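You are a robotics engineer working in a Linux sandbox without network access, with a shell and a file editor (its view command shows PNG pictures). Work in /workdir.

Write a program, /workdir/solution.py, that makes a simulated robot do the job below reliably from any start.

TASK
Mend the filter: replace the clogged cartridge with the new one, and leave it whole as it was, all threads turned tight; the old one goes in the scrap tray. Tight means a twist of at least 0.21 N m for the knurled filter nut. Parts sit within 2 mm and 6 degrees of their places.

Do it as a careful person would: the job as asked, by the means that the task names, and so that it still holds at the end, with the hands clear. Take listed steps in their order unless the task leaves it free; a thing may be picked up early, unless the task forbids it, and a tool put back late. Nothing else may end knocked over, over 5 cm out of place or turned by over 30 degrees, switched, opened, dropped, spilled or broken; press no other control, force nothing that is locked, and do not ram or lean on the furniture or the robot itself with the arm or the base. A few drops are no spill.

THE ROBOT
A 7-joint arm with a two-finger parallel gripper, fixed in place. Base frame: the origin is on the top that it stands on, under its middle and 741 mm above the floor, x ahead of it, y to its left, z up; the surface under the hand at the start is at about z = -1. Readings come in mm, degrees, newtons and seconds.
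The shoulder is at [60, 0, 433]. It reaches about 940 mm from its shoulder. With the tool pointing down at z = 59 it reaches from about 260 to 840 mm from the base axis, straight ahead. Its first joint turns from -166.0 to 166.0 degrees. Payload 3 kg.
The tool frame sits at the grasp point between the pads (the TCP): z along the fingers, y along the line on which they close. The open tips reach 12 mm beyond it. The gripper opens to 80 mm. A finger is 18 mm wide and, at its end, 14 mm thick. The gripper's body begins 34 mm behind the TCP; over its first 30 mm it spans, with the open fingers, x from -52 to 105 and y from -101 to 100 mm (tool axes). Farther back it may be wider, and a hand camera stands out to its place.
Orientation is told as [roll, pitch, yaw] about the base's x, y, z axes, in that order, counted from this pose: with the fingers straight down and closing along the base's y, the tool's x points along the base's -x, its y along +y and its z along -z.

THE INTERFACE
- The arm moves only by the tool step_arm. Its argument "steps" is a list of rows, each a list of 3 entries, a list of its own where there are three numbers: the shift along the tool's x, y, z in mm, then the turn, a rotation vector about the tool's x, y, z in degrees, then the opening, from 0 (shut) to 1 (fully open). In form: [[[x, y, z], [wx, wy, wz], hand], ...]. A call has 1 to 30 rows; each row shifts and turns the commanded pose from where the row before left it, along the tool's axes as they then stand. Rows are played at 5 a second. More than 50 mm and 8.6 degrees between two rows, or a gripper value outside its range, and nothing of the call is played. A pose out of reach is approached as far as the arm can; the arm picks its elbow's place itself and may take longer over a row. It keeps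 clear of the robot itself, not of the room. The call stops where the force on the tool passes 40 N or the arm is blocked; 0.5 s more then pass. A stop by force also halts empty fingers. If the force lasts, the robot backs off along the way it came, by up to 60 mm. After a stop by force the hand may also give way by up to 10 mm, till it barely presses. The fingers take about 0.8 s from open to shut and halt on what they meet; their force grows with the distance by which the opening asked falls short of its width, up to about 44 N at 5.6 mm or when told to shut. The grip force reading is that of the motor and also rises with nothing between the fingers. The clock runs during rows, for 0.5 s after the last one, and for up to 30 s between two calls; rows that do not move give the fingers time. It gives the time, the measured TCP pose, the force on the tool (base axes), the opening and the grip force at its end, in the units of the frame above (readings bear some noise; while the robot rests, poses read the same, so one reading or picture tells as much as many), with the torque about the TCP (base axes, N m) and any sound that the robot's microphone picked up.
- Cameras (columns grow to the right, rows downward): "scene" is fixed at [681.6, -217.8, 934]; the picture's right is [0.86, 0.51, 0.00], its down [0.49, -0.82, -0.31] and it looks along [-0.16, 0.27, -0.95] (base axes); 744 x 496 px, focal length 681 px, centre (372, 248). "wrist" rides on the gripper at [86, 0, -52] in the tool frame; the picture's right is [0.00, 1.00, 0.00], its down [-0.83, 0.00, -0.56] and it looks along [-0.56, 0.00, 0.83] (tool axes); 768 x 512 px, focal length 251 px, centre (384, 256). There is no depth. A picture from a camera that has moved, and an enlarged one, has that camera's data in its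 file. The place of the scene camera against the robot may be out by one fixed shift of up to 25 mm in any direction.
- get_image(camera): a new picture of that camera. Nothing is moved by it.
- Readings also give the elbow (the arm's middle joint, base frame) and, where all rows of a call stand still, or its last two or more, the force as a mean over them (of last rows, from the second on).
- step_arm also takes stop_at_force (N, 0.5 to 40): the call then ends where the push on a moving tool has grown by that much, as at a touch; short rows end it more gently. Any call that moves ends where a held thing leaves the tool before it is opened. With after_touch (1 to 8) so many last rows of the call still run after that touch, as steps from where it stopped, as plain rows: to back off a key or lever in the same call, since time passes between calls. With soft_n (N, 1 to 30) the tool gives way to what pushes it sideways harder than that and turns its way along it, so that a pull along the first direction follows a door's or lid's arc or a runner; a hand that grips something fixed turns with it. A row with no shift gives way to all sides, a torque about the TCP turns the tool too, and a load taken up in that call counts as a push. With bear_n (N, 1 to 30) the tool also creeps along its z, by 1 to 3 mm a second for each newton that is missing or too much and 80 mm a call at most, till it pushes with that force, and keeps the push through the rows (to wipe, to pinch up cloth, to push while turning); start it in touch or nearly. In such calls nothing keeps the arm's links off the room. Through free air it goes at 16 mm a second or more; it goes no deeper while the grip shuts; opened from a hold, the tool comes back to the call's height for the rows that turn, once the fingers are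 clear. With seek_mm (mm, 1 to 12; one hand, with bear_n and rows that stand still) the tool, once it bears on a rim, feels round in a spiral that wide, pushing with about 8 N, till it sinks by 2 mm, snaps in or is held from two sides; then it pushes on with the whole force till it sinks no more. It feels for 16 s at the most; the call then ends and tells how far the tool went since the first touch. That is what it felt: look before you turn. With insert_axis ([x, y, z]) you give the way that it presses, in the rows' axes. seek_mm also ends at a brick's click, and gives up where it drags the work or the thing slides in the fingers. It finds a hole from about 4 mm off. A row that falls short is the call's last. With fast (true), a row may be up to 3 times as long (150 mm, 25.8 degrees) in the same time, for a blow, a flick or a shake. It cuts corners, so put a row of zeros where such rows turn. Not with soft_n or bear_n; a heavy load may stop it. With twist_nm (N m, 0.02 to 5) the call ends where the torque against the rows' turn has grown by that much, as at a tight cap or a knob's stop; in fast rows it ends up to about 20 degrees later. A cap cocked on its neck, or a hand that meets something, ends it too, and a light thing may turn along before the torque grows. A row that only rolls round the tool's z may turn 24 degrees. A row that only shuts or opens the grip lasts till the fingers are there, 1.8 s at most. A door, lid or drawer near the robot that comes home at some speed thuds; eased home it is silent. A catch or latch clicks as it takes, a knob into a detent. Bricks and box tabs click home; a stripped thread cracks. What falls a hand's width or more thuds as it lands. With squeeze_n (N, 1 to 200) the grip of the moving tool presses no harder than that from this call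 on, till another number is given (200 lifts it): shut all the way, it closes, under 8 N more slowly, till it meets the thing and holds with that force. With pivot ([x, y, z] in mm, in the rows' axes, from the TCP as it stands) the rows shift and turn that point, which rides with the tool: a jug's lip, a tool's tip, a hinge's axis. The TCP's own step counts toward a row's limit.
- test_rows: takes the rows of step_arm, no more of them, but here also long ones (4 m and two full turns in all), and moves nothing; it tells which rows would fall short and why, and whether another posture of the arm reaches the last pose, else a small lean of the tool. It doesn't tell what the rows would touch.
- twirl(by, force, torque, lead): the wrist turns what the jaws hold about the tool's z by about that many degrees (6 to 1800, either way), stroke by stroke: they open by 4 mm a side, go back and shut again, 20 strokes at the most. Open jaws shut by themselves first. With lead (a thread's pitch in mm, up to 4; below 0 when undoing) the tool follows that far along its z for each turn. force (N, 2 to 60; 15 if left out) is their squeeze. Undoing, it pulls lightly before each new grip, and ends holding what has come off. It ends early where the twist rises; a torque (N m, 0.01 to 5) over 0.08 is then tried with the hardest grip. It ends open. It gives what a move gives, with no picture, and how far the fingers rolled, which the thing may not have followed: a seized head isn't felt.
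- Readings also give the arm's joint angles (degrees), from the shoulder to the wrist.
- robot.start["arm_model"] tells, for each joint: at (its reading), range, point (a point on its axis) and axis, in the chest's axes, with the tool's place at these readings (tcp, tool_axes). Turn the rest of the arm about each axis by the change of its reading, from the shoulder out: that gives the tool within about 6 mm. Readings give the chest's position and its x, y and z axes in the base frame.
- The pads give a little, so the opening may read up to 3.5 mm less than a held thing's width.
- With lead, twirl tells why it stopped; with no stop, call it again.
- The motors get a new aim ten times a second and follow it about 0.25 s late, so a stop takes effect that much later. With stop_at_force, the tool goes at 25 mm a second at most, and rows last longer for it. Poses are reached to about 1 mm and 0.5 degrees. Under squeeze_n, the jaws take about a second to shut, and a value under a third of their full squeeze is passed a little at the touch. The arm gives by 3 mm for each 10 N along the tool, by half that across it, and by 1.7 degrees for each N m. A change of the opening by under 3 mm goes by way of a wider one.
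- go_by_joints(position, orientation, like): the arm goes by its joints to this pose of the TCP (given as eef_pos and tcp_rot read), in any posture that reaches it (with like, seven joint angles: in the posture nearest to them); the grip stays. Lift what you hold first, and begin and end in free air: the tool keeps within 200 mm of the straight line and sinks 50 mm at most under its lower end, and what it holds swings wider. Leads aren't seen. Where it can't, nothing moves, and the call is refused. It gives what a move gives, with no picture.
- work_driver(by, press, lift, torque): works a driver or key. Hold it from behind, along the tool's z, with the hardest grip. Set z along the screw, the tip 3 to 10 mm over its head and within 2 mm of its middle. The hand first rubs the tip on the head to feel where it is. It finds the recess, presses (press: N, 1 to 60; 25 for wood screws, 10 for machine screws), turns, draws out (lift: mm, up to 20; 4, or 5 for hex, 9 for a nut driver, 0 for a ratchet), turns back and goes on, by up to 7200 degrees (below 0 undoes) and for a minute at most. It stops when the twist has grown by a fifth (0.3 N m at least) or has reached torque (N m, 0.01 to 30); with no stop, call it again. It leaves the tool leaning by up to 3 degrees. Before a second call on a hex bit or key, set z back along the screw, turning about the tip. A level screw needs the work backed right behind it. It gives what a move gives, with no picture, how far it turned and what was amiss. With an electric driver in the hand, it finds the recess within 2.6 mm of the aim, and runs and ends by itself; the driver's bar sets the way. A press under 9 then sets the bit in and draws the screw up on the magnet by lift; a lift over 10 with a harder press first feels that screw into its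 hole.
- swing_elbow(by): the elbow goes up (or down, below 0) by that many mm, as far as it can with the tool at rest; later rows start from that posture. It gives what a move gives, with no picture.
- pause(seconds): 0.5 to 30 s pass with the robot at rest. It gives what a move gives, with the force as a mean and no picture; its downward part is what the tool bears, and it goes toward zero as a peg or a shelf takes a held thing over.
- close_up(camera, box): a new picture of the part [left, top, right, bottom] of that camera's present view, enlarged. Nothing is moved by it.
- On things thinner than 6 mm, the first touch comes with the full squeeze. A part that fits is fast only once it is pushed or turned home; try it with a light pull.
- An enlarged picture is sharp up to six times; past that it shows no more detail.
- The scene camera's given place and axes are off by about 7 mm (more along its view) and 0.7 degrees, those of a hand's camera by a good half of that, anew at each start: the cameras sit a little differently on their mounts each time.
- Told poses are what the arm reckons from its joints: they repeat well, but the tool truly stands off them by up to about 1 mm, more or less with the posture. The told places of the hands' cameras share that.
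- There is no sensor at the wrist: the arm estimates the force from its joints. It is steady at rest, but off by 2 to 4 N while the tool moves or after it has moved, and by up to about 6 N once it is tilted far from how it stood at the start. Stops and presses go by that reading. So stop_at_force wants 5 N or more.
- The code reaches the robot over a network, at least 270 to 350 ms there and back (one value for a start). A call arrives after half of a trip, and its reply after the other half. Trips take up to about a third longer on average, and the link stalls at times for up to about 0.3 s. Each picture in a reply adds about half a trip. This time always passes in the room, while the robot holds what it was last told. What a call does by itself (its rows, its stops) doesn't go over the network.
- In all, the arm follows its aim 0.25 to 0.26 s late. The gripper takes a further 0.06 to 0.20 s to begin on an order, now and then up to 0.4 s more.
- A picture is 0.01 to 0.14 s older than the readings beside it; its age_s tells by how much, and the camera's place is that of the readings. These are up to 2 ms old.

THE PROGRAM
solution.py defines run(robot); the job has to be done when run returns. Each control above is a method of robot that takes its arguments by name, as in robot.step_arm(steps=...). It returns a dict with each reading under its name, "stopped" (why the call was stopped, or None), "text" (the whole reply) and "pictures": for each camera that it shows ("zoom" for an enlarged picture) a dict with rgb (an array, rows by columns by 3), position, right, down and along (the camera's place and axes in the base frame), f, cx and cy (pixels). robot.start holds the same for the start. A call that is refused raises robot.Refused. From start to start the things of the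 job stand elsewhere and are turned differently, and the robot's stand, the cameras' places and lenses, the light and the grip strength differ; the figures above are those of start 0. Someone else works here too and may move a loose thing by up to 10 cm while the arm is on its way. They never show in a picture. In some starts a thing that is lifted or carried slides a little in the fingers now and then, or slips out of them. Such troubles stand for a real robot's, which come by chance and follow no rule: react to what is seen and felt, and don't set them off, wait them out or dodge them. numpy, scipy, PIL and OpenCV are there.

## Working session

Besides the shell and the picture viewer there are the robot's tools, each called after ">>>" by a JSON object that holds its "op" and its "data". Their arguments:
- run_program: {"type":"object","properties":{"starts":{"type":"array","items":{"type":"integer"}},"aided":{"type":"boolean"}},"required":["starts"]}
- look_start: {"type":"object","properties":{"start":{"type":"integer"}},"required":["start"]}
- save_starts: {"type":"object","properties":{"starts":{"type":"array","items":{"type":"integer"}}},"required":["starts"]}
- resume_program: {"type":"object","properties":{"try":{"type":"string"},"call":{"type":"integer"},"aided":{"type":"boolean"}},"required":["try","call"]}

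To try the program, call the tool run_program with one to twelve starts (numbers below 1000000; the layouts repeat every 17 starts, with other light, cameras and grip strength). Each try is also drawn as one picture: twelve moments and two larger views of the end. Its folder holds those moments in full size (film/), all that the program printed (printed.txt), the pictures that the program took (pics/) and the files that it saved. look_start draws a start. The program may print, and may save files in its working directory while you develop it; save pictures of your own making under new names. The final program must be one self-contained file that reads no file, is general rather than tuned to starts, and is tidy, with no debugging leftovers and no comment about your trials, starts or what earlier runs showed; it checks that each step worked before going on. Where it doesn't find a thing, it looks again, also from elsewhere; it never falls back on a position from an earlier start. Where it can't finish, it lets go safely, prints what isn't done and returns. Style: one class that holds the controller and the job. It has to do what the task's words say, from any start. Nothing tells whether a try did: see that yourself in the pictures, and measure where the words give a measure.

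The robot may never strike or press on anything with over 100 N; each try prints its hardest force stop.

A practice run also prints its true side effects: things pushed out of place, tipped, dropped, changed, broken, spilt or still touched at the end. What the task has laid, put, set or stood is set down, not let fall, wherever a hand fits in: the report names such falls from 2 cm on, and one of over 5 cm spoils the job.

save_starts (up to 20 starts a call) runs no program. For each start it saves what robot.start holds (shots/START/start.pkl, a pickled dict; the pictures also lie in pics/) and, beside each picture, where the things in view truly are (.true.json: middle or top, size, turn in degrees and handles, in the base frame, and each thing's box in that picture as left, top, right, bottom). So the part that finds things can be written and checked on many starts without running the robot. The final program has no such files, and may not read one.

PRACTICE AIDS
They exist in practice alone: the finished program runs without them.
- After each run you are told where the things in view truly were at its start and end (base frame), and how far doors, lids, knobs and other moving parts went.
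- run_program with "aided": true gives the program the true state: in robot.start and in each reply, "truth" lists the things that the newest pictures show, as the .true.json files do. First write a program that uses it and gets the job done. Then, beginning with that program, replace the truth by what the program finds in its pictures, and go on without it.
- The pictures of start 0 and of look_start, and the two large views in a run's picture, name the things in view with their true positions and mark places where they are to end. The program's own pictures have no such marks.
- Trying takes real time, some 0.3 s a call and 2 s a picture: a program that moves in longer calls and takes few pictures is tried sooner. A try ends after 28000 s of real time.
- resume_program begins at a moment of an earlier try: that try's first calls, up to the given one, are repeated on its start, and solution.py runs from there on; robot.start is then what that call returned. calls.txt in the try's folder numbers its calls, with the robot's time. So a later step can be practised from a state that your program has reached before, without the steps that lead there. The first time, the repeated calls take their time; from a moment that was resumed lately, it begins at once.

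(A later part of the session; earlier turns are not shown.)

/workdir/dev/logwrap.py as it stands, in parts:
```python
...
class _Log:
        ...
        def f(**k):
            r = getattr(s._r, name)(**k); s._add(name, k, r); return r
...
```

>>> {"op": "run_program", "data": {"starts": [0,2,4,5,8,9,13,14], "aided": true}}

```text
start 0: the program ran to its end; ended at 521 s after 264 calls; force stops 0; side effects: none; picture: runs/009_start0/film.png
truly, at the start (base frame, mm): new cartridge middle [553.0, -78.0, 22.0], turned 94.0 degrees; filter cover middle [610.0, 39.0, 61.0], turned 0.0 degrees; knurled filter nut middle [610.0, 39.0, 106.0], turned 0.0 degrees; scrap tray top [460.0, 49.0, 3.0], turned 180.0 degrees; scrap tray middle [460.0, 49.0, 10.0], turned 0.0 degrees; red cloth middle [241.0, -47.0, 16.0], its own corners [[302.0, -57.0, -1.0], [230.0, -118.0, 1.0], [193.0, -23.0, -1.0], [192.0, -45.0, 59.0]], 20% lying open; filter leaflet middle [648.0, 293.0, 131.0], turned -16.0 degrees; blue cloth middle [241.0, 128.0, 15.0], its own corners [[238.0, 183.0, -1.0], [208.0, 139.0, -1.0], [244.0, 48.0, 1.0], [312.0, 134.0, 0.0]], 24% lying open
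truly, at the end (base frame, mm): filter cover middle [611.0, 39.0, 61.0], turned 1.0 degrees; knurled filter nut middle [610.0, 39.0, 106.0], turned -61.0 degrees; clogged cartridge middle [461.0, 48.0, 26.0], turned 0.0 degrees; scrap tray top [460.0, 49.0, 3.0], turned -180.0 degrees; scrap tray middle [460.0, 49.0, 10.0], turned 0.0 degrees; filter leaflet middle [648.0, 293.0, 131.0], turned -16.0 degrees; red cloth middle [241.0, -47.0, 16.0], its own corners [[302.0, -57.0, -1.0], [230.0, -118.0, 1.0], [193.0, -23.0, -1.0], [192.0, -45.0, 59.0]], 20% lying open; blue cloth middle [241.0, 128.0, 15.0], its own corners [[238.0, 183.0, -1.0], [208.0, 139.0, -1.0], [244.0, 48.0, 1.0], [312.0, 134.0, 0.0]], 24% lying open
LOST cover [610.1  39.5 152.3] [610.0, 38.0, 61.0] 0
seek keeper 110.5 [  1.   0. 118.]
   stop 310.9 stopped in row 1: it sank and bears again, or is held from two sides; the commanded pose is now the measured one [609.7  39.3  93.2]
0]]
stopped in row 1: it sank and bears again, or is held from two sides; the commanded pose is now the measured one
tighten 0.45 True 15.7 -0.07 -41.0 -58.0 41.5 False
tighten 0.8 False -44.5 0.16 -58.0 -61.0 44.0 False

start 2: the program ran to its end; ended at 187 s after 99 calls; force stops 0; side effects: none; picture: runs/009_start2/film.png
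truly, at the start (base frame, mm): new cartridge middle [490.0, -44.0, 22.0], turned 171.0 degrees; filter cover middle [610.0, -61.0, 61.0], turned 0.0 degrees; knurled filter nut middle [610.0, -61.0, 106.0], turned 0.0 degrees; scrap tray top [565.0, -165.0, 3.0], turned 130.0 degrees; scrap tray middle [565.0, -165.0, 10.0], turned -50.0 degrees; red cloth middle [241.0, -147.0, 16.0], its own corners [[302.0, -157.0, -1.0], [230.0, -218.0, 1.0], [193.0, -123.0, -1.0], [191.0, -145.0, 59.0]], 20% lying open; blue cloth middle [241.0, 28.0, 15.0], its own corners [[238.0, 83.0, -1.0], [208.0, 39.0, -1.0], [244.0, -52.0, 1.0], [312.0, 34.0, 0.0]], 24% lying open
truly, at the end (base frame, mm): new cartridge middle [490.0, -44.0, 22.0], turned 171.0 degrees; filter cover middle [610.0, -61.0, 61.0], turned 0.0 degrees; knurled filter nut middle [713.0, 44.0, 7.0], turned -7.0 degrees; scrap tray top [565.0, -165.0, 3.0], turned 130.0 degrees; filter leaflet middle [686.0, 170.0, 131.0], turned -18.0 degrees; scrap tray middle [565.0, -165.0, 10.0], turned -50.0 degrees
LOST nut [ 740.3 -105.4   29.1] [739.0, -100.0, 7.0] 0
LOST nut [739.4 -99.1 142.1] [713.0, 44.0, 7.0] 180
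abort

start 4: the program ran to its end; ended at 261 s after 130 calls; force stops 0; side effects: wf filter on the floor; picture: runs/009_start4/film.png
truly, at the start (base frame, mm): new cartridge middle [563.0, -100.0, 22.0], turned -125.0 degrees; filter cover middle [610.0, 39.0, 61.0], turned 0.0 degrees; knurled filter nut middle [610.0, 39.0, 106.0], turned 0.0 degrees; scrap tray top [436.0, -68.0, 3.0], turned -49.0 degrees; scrap tray middle [436.0, -68.0, 10.0], turned 131.0 degrees; filter leaflet middle [648.0, 218.0, 131.0], turned 12.0 degrees
truly, at the end (base frame, mm): new cartridge middle [537.0, -734.0, -725.0], turned 177.0 degrees; cartridge keeper middle [380.0, 68.0, 6.0], turned 0.0 degrees; filter cover middle [665.0, -97.0, 36.0], turned 0.0 degrees; knurled filter nut middle [739.0, -7.0, 7.0], turned -10.0 degrees; clogged cartridge middle [436.0, -69.0, 26.0], turned 0.0 degrees; scrap tray top [436.0, -68.0, 3.0], turned -49.0 degrees; scrap tray middle [436.0, -68.0, 10.0], turned 131.0 degrees; filter leaflet middle [648.0, 218.0, 131.0], turned 12.0 degrees; red cloth middle [241.0, -47.0, 16.0], its own corners [[302.0, -57.0, -1.0], [230.0, -118.0, 1.0], [193.0, -23.0, -1.0], [192.0, -45.0, 59.0]], 20% lying open; blue cloth middle [241.0, 128.0, 15.0], its own corners [[238.0, 183.0, -1.0], [208.0, 139.0, -1.0], [244.0, 48.0, 1.0], [312.0, 134.0, 0.0]], 24% lying open
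LOST new [ 563.9 -100.   175.3] [537.0, -734.0, -725.0] 90
abort

start 5: the program ran to its end; ended at 510 s after 255 calls; force stops 0; side effects: none; picture: runs/009_start5/film.png
truly, at the start (base frame, mm): new cartridge middle [668.0, -38.0, 22.0], turned 154.0 degrees; filter cover middle [760.0, 89.0, 61.0], turned 0.0 degrees; knurled filter nut middle [760.0, 89.0, 106.0], turned 0.0 degrees; scrap tray top [610.0, 99.0, 3.0], turned 180.0 degrees; blue cloth middle [391.0, 178.0, 15.0], its own corners [[388.0, 233.0, -1.0], [358.0, 189.0, -1.0], [394.0, 98.0, 1.0], [462.0, 184.0, 0.0]], 24% lying open; scrap tray middle [610.0, 99.0, 10.0], turned 0.0 degrees; red cloth middle [391.0, 3.0, 16.0], its own corners [[452.0, -7.0, -1.0], [380.0, -68.0, 1.0], [343.0, 27.0, -1.0], [342.0, 5.0, 59.0]], 20% lying open
truly, at the end (base frame, mm): filter cover middle [760.0, 89.0, 61.0], turned 0.0 degrees; knurled filter nut middle [760.0, 89.0, 106.0], turned -80.0 degrees; clogged cartridge middle [610.0, 100.0, 26.0], turned 30.0 degrees; scrap tray top [610.0, 99.0, 3.0], turned 180.0 degrees; scrap tray middle [610.0, 99.0, 10.0], turned 0.0 degrees; filter leaflet middle [822.0, 325.0, 131.0], turned 13.0 degrees; red cloth middle [391.0, 3.0, 16.0], its own corners [[452.0, -7.0, -1.0], [380.0, -68.0, 1.0], [343.0, 27.0, -1.0], [342.0, 5.0, 59.0]], 20% lying open; blue cloth middle [391.0, 178.0, 15.0], its own corners [[388.0, 233.0, -1.0], [358.0, 189.0, -1.0], [394.0, 98.0, 1.0], [462.0, 184.0, 0.0]], 24% lying open
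seek new 93.0 [  0.   1. 116.]
   stop 276.6 stopped in row 1: it sank and bears again, or is held from two sides; the commanded pose is now the measured one [759.9  88.7  78.1]
0.0, 1.0]]
stopped in row 1: it sank and bears again, or is held from two sides; the commanded pose is now the measured one
   held nut 354.2 [-0.9 -0.5  9.5] tilt 0 w 28.6
   held nut 356.8 [-0.8 -0.4  9.4] tilt 0 w 28.6
   held nut 359.9 [-0.3  0.2 10. ] tilt 0 w 28.6
   held nut 361.8 [-0.9  0.6 10.2] tilt 0 w 28.6
   held nut 365.3 [-0.8  0.3  9.6] tilt 0 w 28.6
tighten 0.45 True 21.4 -0.02 -75.0 -79.0 41.2 False
tighten 0.8 False -44.3 0.43 -79.0 -80.0 40.5 False

start 8: the program ran to its end; ended at 551 s after 269 calls; force stops 0; side effects: none; picture: runs/009_start8/film.png
truly, at the start (base frame, mm): new cartridge middle [520.0, -102.0, 22.0], turned 63.0 degrees; filter cover middle [760.0, -11.0, 61.0], turned 0.0 degrees; knurled filter nut middle [760.0, -11.0, 106.0], turned 0.0 degrees; scrap tray top [700.0, -148.0, 3.0], turned 5.0 degrees; blue cloth middle [391.0, 78.0, 15.0], its own corners [[388.0, 133.0, -1.0], [358.0, 89.0, -1.0], [394.0, -2.0, 1.0], [462.0, 84.0, 0.0]], 24% lying open; red cloth middle [391.0, -98.0, 16.0], its own corners [[452.0, -107.0, -1.0], [380.0, -169.0, 1.0], [343.0, -73.0, -1.0], [341.0, -95.0, 59.0]], 20% lying open
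truly, at the end (base frame, mm): filter cover middle [761.0, -12.0, 61.0], turned 0.0 degrees; knurled filter nut middle [760.0, -11.0, 106.0], turned 161.0 degrees; clogged cartridge middle [702.0, -147.0, 26.0], turned 0.0 degrees; scrap tray top [700.0, -148.0, 3.0], turned 5.0 degrees; scrap tray middle [700.0, -148.0, 10.0], turned -175.0 degrees; filter leaflet middle [854.0, 249.0, 131.0], turned -20.0 degrees; red cloth middle [391.0, -98.0, 16.0], its own corners [[452.0, -107.0, -1.0], [380.0, -169.0, 1.0], [343.0, -73.0, -1.0], [341.0, -95.0, 59.0]], 20% lying open; blue cloth middle [391.0, 78.0, 15.0], its own corners [[388.0, 133.0, -1.0], [358.0, 89.0, -1.0], [394.0, -2.0, 1.0], [462.0, 84.0, 0.0]], 24% lying open
   stop 158.6 None [759.9 -14.2 125.5]
seek new 111.0 [  1.   2. 134.]
   stop 306.2 None [761.3 -11.4  78.8]
0]]
seek nut 111.0 [  2.   0. 119.]
   stop 401.8 stopped in row 1: it sank and bears again, or is held from two sides; the commanded pose is now the measured one [760.6 -12.  121. ]
0]]
stopped in row 1: it sank and bears again, or is held from two sides; the commanded pose is now the measured one
tighten 0.45 True 29.1 -0.39 168.0 164.0 37.8 False
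tighten 0.8 False -43.5 0.28 165.0 161.0 38.0 False

start 9: the program ran to its end; ended at 533 s after 261 calls; force stops 0; side effects: none; picture: runs/009_start9/film.png
truly, at the start (base frame, mm): new cartridge middle [556.0, 58.0, 22.0], turned 114.0 degrees; filter cover middle [610.0, -61.0, 61.0], turned 0.0 degrees; knurled filter nut middle [610.0, -61.0, 106.0], turned 0.0 degrees; scrap tray top [528.0, -182.0, 3.0], turned 145.0 degrees; filter leaflet middle [529.0, 232.0, 131.0], turned 4.0 degrees; blue cloth middle [241.0, 28.0, 15.0], its own corners [[238.0, 83.0, -1.0], [208.0, 39.0, -1.0], [244.0, -52.0, 1.0], [312.0, 34.0, 0.0]], 24% lying open
truly, at the end (base frame, mm): filter cover middle [610.0, -61.0, 61.0], turned 11.0 degrees; knurled filter nut middle [610.0, -61.0, 106.0], turned 173.0 degrees; clogged cartridge middle [529.0, -181.0, 26.0], turned 0.0 degrees; scrap tray top [528.0, -182.0, 3.0], turned 145.0 degrees; scrap tray middle [528.0, -182.0, 10.0], turned -35.0 degrees; filter leaflet middle [529.0, 232.0, 131.0], turned 4.0 degrees; blue cloth middle [241.0, 28.0, 15.0], its own corners [[238.0, 83.0, -1.0], [208.0, 39.0, -1.0], [244.0, -52.0, 1.0], [312.0, 34.0, 0.0]], 24% lying open; red cloth middle [241.0, -147.0, 16.0], its own corners [[302.0, -157.0, -1.0], [230.0, -218.0, 1.0], [193.0, -123.0, -1.0], [191.0, -145.0, 59.0]], 20% lying open
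   held nut 157.2 [-2.  -0.6  5.9] tilt 1 w 29.4
   held nut 160.8 [-2.3  0.7  6.5] tilt 0 w 29.4
   held nut 167.3 [-2.5  1.5  6. ] tilt 0 w 29.4
seek keeper 94.5 [  1.   0. 102.]
   stop 309.0 stopped in row 1: it sank and bears again, or is held from two sides; the commanded pose is now the measured one [610.6 -61.9  92.8]
0]]
stopped in row 1: it sank and bears again, or is held from two sides; the commanded pose is now the measured one
MOVED LATE nut [ 743. -103.    7.] [ 676. -116.    7.]
tighten 0.45 True 17.6 -0.19 -163.0 -177.0 42.0 False
tighten 0.8 False -44.1 0.36 -177.0 173.0 41.9 False

start 13: the program ran to its end; ended at 527 s after 269 calls; force stops 0; side effects: none; picture: runs/009_start13/film.png
truly, at the start (base frame, mm): new cartridge middle [642.0, 126.0, 22.0], turned -94.0 degrees; filter cover middle [660.0, 39.0, 61.0], turned 0.0 degrees; knurled filter nut middle [660.0, 39.0, 106.0], turned 0.0 degrees; scrap tray top [510.0, 49.0, 3.0], turned 180.0 degrees; filter leaflet middle [636.0, 311.0, 131.0], turned 15.0 degrees; scrap tray middle [510.0, 49.0, 10.0], turned 0.0 degrees; blue cloth middle [291.0, 128.0, 15.0], its own corners [[288.0, 183.0, -1.0], [258.0, 139.0, -1.0], [294.0, 48.0, 1.0], [362.0, 134.0, 0.0]], 24% lying open
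truly, at the end (base frame, mm): filter cover middle [661.0, 39.0, 61.0], turned 0.0 degrees; knurled filter nut middle [660.0, 39.0, 106.0], turned -118.0 degrees; clogged cartridge middle [510.0, 49.0, 26.0], turned 0.0 degrees; scrap tray top [510.0, 49.0, 3.0], turned 180.0 degrees; scrap tray middle [510.0, 49.0, 10.0], turned 0.0 degrees; filter leaflet middle [636.0, 311.0, 131.0], turned 15.0 degrees; red cloth middle [291.0, -48.0, 16.0], its own corners [[352.0, -57.0, -1.0], [280.0, -119.0, 1.0], [243.0, -23.0, -1.0], [241.0, -45.0, 59.0]], 20% lying open; blue cloth middle [291.0, 128.0, 15.0], its own corners [[288.0, 183.0, -1.0], [258.0, 139.0, -1.0], [294.0, 48.0, 1.0], [362.0, 134.0, 0.0]], 24% lying open
LOST nut [656.2 -87.6 142.9] [659.0, -65.0, 7.0] 0
MOVED LATE nut [659. -65.   7.] [597. -44.   7.]
tighten 0.45 True 27.0 -0.08 -98.0 -108.0 41.3 False
tighten 0.8 False -43.7 0.47 -108.0 -118.0 41.3 False

start 14: the program ran to its end; ended at 516 s after 256 calls; force stops 0; side effects: none; picture: runs/009_start14/film.png
truly, at the start (base frame, mm): new cartridge middle [762.0, -172.0, 22.0], turned 126.0 degrees; filter cover middle [760.0, -11.0, 61.0], turned 0.0 degrees; knurled filter nut middle [760.0, -11.0, 106.0], turned 0.0 degrees; scrap tray top [610.0, -1.0, 3.0], turned 180.0 degrees; blue cloth middle [391.0, 78.0, 15.0], its own corners [[388.0, 133.0, -1.0], [358.0, 89.0, -1.0], [394.0, -2.0, 1.0], [462.0, 84.0, 0.0]], 24% lying open; red cloth middle [391.0, -98.0, 16.0], its own corners [[452.0, -107.0, -1.0], [380.0, -169.0, 1.0], [343.0, -73.0, -1.0], [341.0, -95.0, 59.0]], 20% lying open; scrap tray middle [610.0, -1.0, 10.0], turned 0.0 degrees
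truly, at the end (base frame, mm): filter cover middle [760.0, -12.0, 61.0], turned 0.0 degrees; knurled filter nut middle [760.0, -11.0, 106.0], turned -120.0 degrees; clogged cartridge middle [610.0, 0.0, 26.0], turned 10.0 degrees; scrap tray top [610.0, -1.0, 3.0], turned 180.0 degrees; scrap tray middle [610.0, -1.0, 10.0], turned 0.0 degrees; filter leaflet middle [798.0, 302.0, 131.0], turned -2.0 degrees; red cloth middle [391.0, -98.0, 16.0], its own corners [[452.0, -107.0, -1.0], [380.0, -169.0, 1.0], [343.0, -73.0, -1.0], [341.0, -95.0, 59.0]], 20% lying open; blue cloth middle [391.0, 78.0, 15.0], its own corners [[388.0, 133.0, -1.0], [358.0, 89.0, -1.0], [394.0, -2.0, 1.0], [462.0, 84.0, 0.0]], 24% lying open
seek keeper 110.5 [  2.   0. 118.]
   stop 311.4 stopped in row 1: it sank and bears again, or is held from two sides; the commanded pose is now the measured one [759.8 -11.8  93.4]
0]]
stopped in row 1: it sank and bears again, or is held from two sides; the commanded pose is now the measured one
tighten 0.45 True 19.8 0.12 -103.0 -115.0 33.2 False
tighten 0.8 False -44.5 0.24 -115.0 -120.0 32.9 False
```

```bash
cd /workdir; cat > dev/data.py <<'E'
import json,glob,cv2,numpy as np,os
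np.set_printoptions(precision=2,suppress=True,linewidth=200)
NAMES={'nut':'knurled filter nut','cover':'filter cover','keeper':'cartridge keeper','old':'clogged cartridge','new':'new cartridge','tray':'scrap tray','leaflet':'filter leaflet','rcloth':'red cloth','bcloth':'blue cloth'}
INV={v:k for k,v in NAMES.items()}
def pic(f):
    p={k:(np.array(v) if isinstance(v,list) else v) for k,v in json.load(open(f[:-4]+'.json')).items()}
    p['rgb']=cv2.imread(f)[:,:,::-1].copy(); return p
def shots(run):
    L=json.load(open(f'/workdir/runs/{run}/log.json')); fs=sorted(glob.glob(f'/workdir/runs/{run}/pics/*.png'),key=lambda f:(int(os.path.basename(f).split('_')[0]),f))
    out=[];T={};i=0;r=None
    for e in L:
        for t in e.get('truth') or []: T[INV[t['name']]]=t
        if 'eef_pos' in e: r=e
        for c in sorted(e['pics']):
            assert c in fs[i],(c,fs[i])
            out.append(dict(file=fs[i],cam=c,T=dict(T),r=r,stack=e['stack'],n=e['n'],args=e['args'])); i+=1
    return out
E
cat > dev/t1.py <<'E'
from data import *
L=json.load(open('/workdir/runs/009_start5/log.json')); last=None
for e in L:
    for t in e.get('truth') or []:
        if 'leaf' in t['name'] and t['centre']!=last: last=t['centre']; print(e['n'],last,e.get('eef_pos'),e.get('tcp_rot'),e['stack'][:3])
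rows=[]
for s in (0,5,8,9,13,14):
    S=shots(f'009_start{s}')
    z=[x for x in S if x['cam']=='zoom']
    sel=[z[3]]+[x for x in z if x['stack'][1]=='pick'][-4:]+[x for x in z if x['stack'][1]=='fit'][1::3]
    rows.append(np.hstack([cv2.resize(cv2.imread(x['file'])[:,128:640],(200,200),interpolation=cv2.INTER_AREA) for x in sel]))
cv2.imwrite('/workdir/m.png',np.vstack(rows))
E
cd dev; python3 t1.py
```

```text
1 [817.0, 324.0, 131.0] [589.7, 18.8, 320.0] [0.1, 0.2, 0.1] ['move', 'job', 'run']
103 [817.0, 325.0, 131.0] [529.4, 224.8, 142.0] [-0.1, -0.1, 0.0] ['move', 'park', 'do']
147 [822.0, 325.0, 131.0] [785.4, 89.1, 144.4] [-0.1, 0.4, 0.1] ['move', 'fit', 'do']
```

View /workdir/m.png

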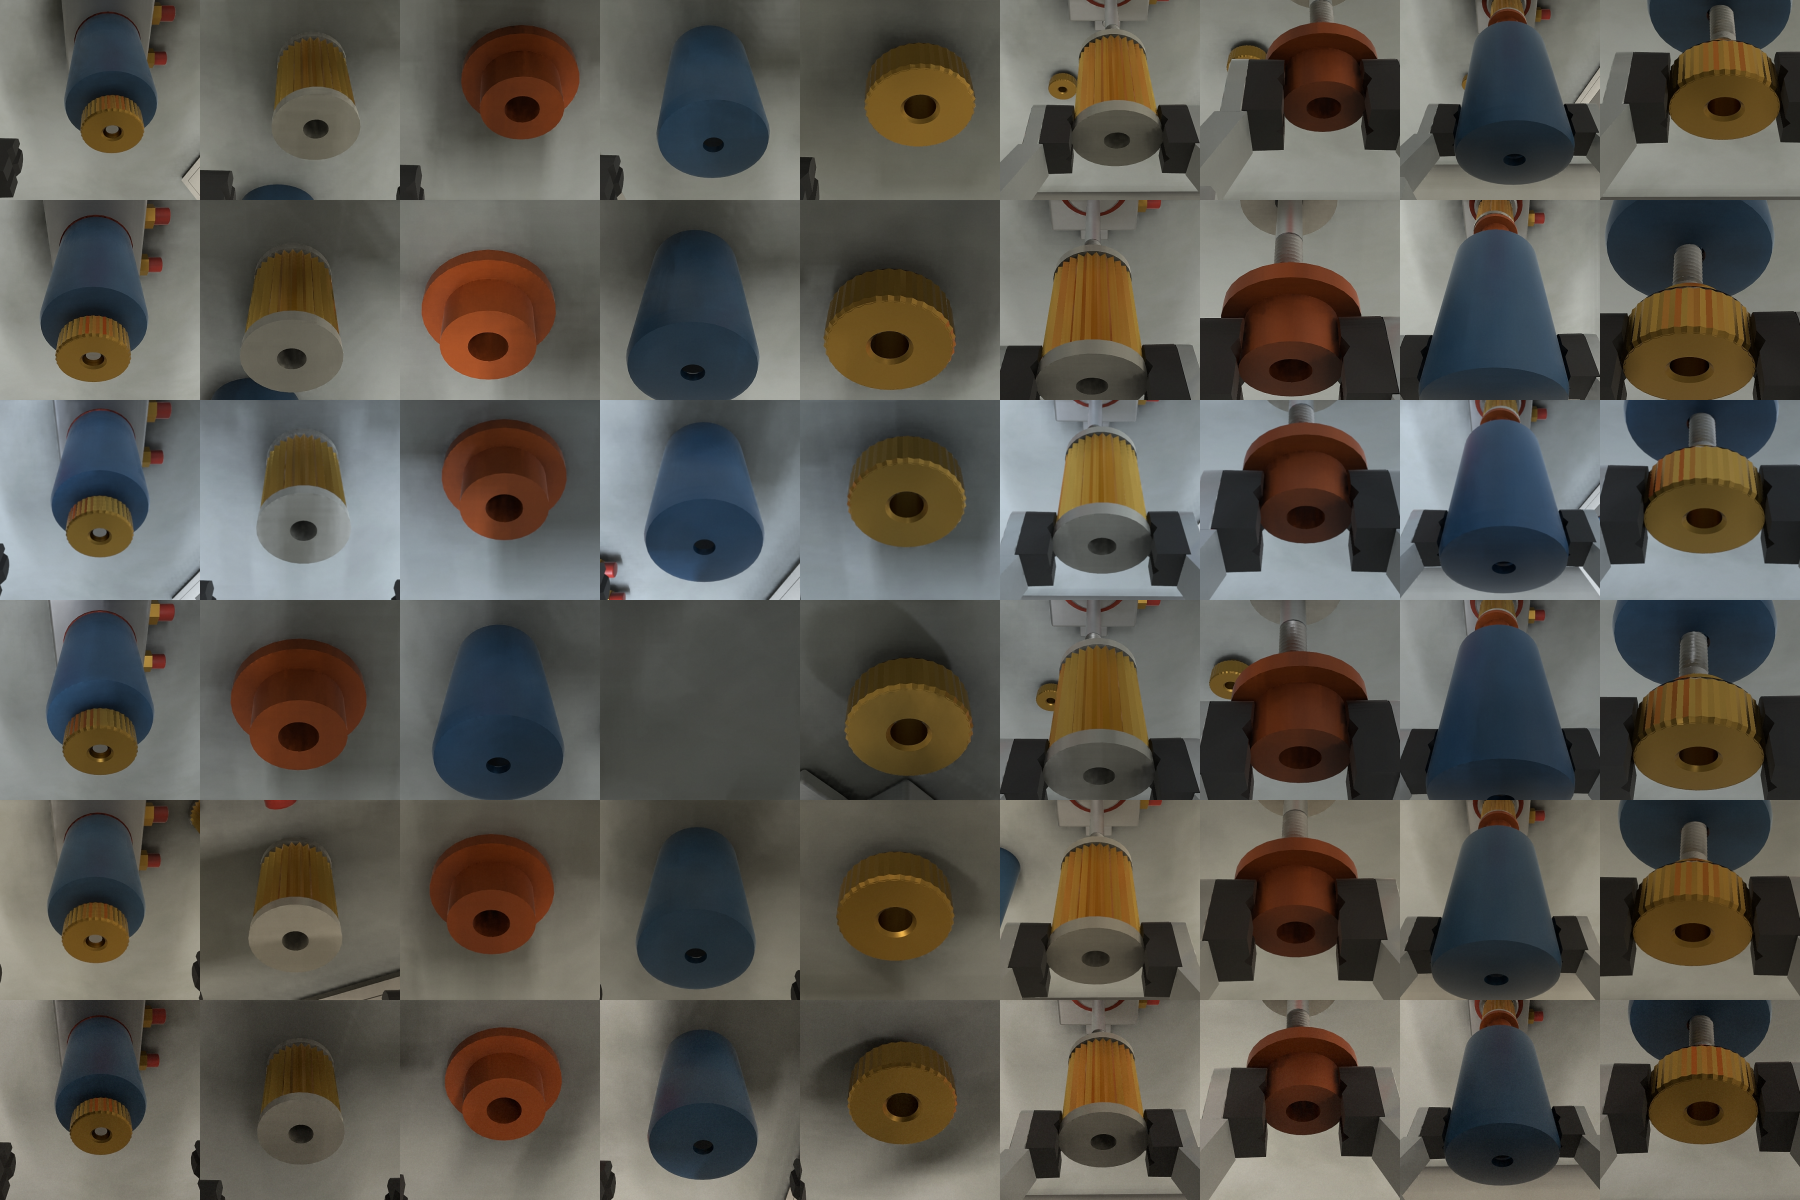

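```bash
cd /workdir/dev; cat > t2.py <<'E'
from data import *
from scipy.optimize import least_squares
from scipy.spatial.transform import Rotation as Rot
import itertools,time
sift=cv2.SIFT_create(contrastThreshold=.02)
for s in (0,2,4,5,8,9,13,14):
    t0=time.time()
    S=[x for x in shots(f'009_start{s}') if x['cam']=='wrist'][:9]; P=[pic(x['file']) for x in S]
    F=[]
    for p in P:
        m=np.zeros((512,768),np.uint8); m[:310]=255
        k,d=sift.detectAndCompute(cv2.cvtColor(p['rgb'],cv2.COLOR_RGB2GRAY),m); F.append((np.array([q.pt for q in k])-.25,d))
    A=[np.array([p['right'],p['down'],p['along']]).T for p in P]; A=np.array(A); C=np.array([p['position'] for p in P])
    M=[]
    for i,j in itertools.combinations(range(len(P)),2):
        for a,b in cv2.BFMatcher().knnMatch(F[i][1],F[j][1],k=2):
            if a.distance<.7*b.distance: M.append([i,j,*F[i][0][a.queryIdx],*F[j][0][a.trainIdx]])
    M=np.array(M); I=M[:,0].astype(int); J=M[:,1].astype(int)
    def res(x):
        x=np.r_[x,np.zeros(7-len(x))]
        R=A@Rot.from_rotvec(x[:3],degrees=True).as_matrix(); c=C+A@(x[3]*np.array([0,-.828,-.561])+[x[4],0,0])
        def ray(u,k):
            v=(u+.5-[384,256])/(251+x[5]); v=v*(1+x[6]*.01*(v**2).sum(1,keepdims=True)); v=np.c_[v,np.ones(len(v))]; v/=np.linalg.norm(v,axis=1,keepdims=True); return np.einsum('nij,nj->ni',R[k],v)
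        a=ray(M[:,2:4],I); b=ray(M[:,4:6],J); t=c[J]-c[I]; na=np.cross(t,a); nb=np.cross(t,b)
        return 251*(na*b).sum(1)/np.sqrt((na**2).sum(1)+(nb**2).sum(1))
    x=np.zeros(5)
    for f in (3,1,.4): x=least_squares(res,x,loss='cauchy',f_scale=f).x
    y=least_squares(res,np.r_[x,0,0],loss='cauchy',f_scale=.4).x
    print(s,len(M),x,np.median(abs(res(x))).round(3),y,np.median(abs(res(y))).round(3),round(time.time()-t0,1))
E
python3 t2.py
```

```text
0 788 [ 0.01  0.83  0.16  0.23 -7.67] 0.619 [ 0.05  0.74  0.11 -0.26 -7.18 -1.87 -0.17] 0.581 0.6
2 1381 [-0.33 -0.02 -0.2  -1.16  0.6 ] 2.277 [-0.36  0.08 -0.21 -0.6   0.11  1.18 -0.06] 2.27 0.7
4 815 [-0.   -0.13  0.07  3.13 -1.47] 8.558 [-0.02 -0.24  0.05  2.79 -0.99 -0.81  0.15] 8.332 0.6
5 553 [ 0.27  0.42  0.45 -5.19  1.36] 24.653 [ 0.24  0.42  0.37 -3.57  1.5   0.99 -0.41] 24.463 0.6
8 755 [  0.1   -0.1    0.29 -13.33  -7.43] 7.453 [  0.08  -0.06   0.27 -12.95  -7.66   1.    -0.06] 7.463 0.6
9 585 [ 0.02  0.29  0.09 -6.3  -1.25] 18.213 [ 0.03  0.3   0.04 -5.36 -0.98  0.05 -0.42] 18.236 0.6
13 746 [-0.09 -0.01  0.19 -2.42  1.58] 15.65 [-0.07 -0.07  0.18 -3.06  1.84 -1.19 -0.06] 15.615 0.6
14 529 [ 0.41  0.19  0.52  0.79 -1.32] 9.405 [ 0.38  0.36  0.49  3.27 -2.58  0.33 -0.71] 9.186 0.6
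```

```bash
cd /workdir/dev; cat > t3.py <<'E'
from data import *
# colour statistics after grey-world balance, in a hue/saturation histogram
import pickle
H=np.zeros((64,180))
def bal(rgb):
    f=rgb.astype(np.float32); px=f[::4,::4].reshape(-1,3); px=px[(px.min(1)>.62*px.max(1))&(px.max(1)>50)&(px.max(1)<245)]
    b=px.sum(1); px=px[b>=np.percentile(b,50)]
    return np.median(px/px.mean(1,keepdims=True),axis=0)
out=[]
for s in (0,5,8,9,13,14):
    S=shots(f'009_start{s}'); W=[x for x in S if x['cam']=='wrist']
    g=bal(pic(W[1]['file'])['rgb']); print(s,g,bal(pic(W[0]['file'])['rgb']),bal(pic(W[6]['file'])['rgb']),bal(pic(W[-1]['file'])['rgb']))
    x=[x for x in W if x['stack'][1]=='pick' and 'old' in x['T'] and x['T']['old']['centre'][2]<30][0]
    f=cv2.GaussianBlur(pic(x['file'])['rgb'].astype(np.float32)/g,(0,0),.8); hsv=cv2.cvtColor(f/255,cv2.COLOR_RGB2HSV)
    h=np.histogram2d(hsv[...,1].ravel(),(hsv[...,0].ravel()+40)%360,bins=(50,140),range=((0,1),(0,280)))[0]
    im=cv2.applyColorMap(np.clip(np.log1p(h)*45,0,255).astype(np.uint8),cv2.COLORMAP_INFERNO); im=cv2.resize(im,(840,250),interpolation=0)
    for a in range(-40,240,20): cv2.putText(im,str(a),((a+40)*3,245),0,.35,(255,255,255)); im[225:,(a+40)*3]=255
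    for a in range(1,10): im[a*25,:8]=255
    out.append(np.hstack([im,cv2.resize(np.clip(f[:330,:,::-1],0,255).astype(np.uint8),(582,250))]))
cv2.imwrite('/workdir/m.png',np.vstack(out))
E
python3 t3.py
```

```text
0 [1.02 1.02 0.96] [1.03 1.02 0.95] [1.02 1.02 0.96] [1.03 1.02 0.95]Traceback (most recent call last):
  File "/workdir/dev/t3.py", line 13, in <module>
    x=[x for x in W if x['stack'][1]=='pick' and 'old' in x['T'] and x['T']['old']['centre'][2]<30][0]
                       ~~~~~~~~~~^^^
IndexError: list index out of range
```

View /workdir/m.png

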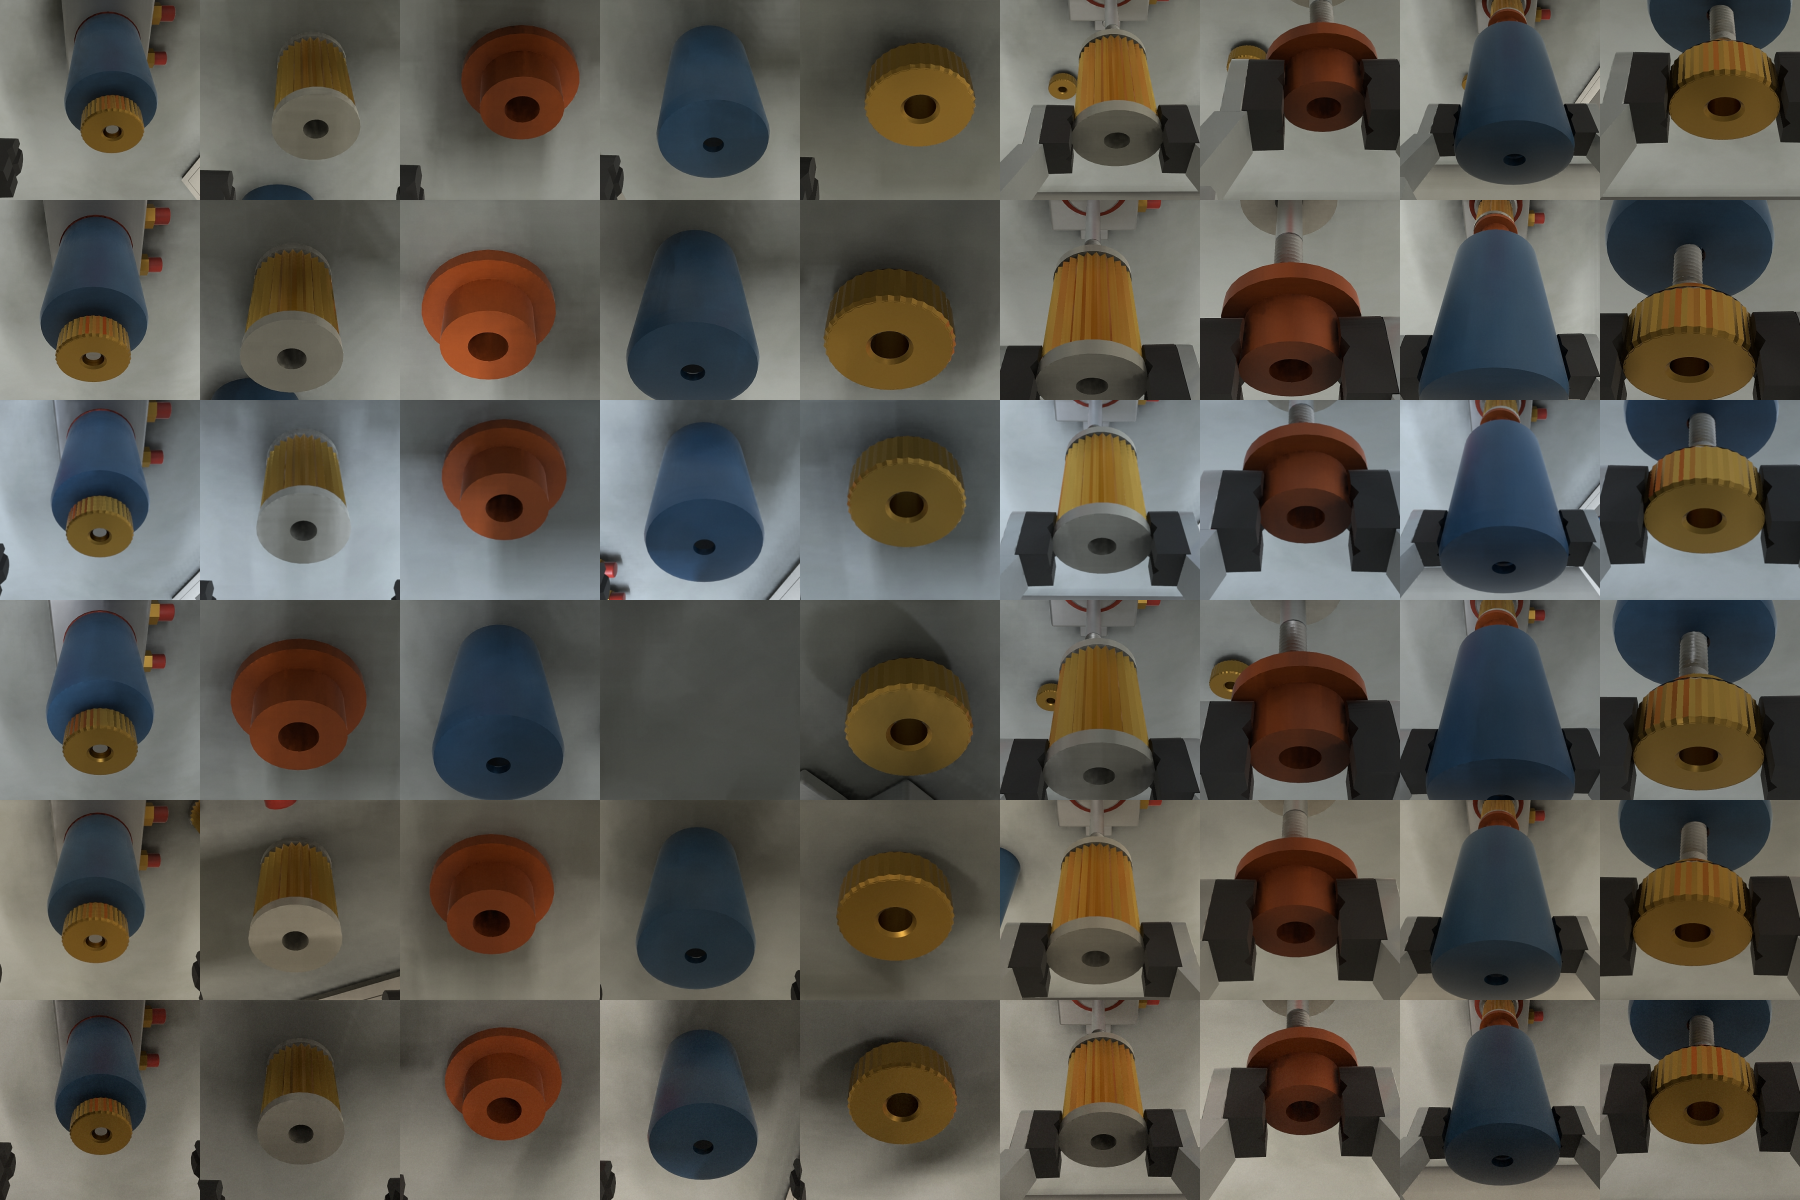

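```bash
cd /workdir/dev; rm ../m.png; sed -i "s/x\['stack'\]\[1\]=='pick'/'pick' in x['stack']/" t3.py; python3 t3.py
```

```text
0 [1.02 1.02 0.96] [1.03 1.02 0.95] [1.02 1.02 0.96] [1.03 1.02 0.95]
5 [1.01 1.02 0.97] [1.01 1.02 0.97] [1.01 1.02 0.96] [1.01 1.02 0.97]
8 [0.94 1.01 1.05] [0.94 1.01 1.05] [0.94 1.01 1.05] [0.94 1.01 1.06]
9 [1.01 1.01 0.98] [1.01 1.01 0.98] [0.99 1.02 1.  ] [0.99 1.02 1.  ]
13 [1.07 1.02 0.91] [1.06 1.02 0.91] [1.06 1.02 0.91] [1.06 1.02 0.91]
14 [1.05 1.01 0.93] [1.06 1.01 0.93] [1.05 1.01 0.93] [1.05 1.02 0.93]
```

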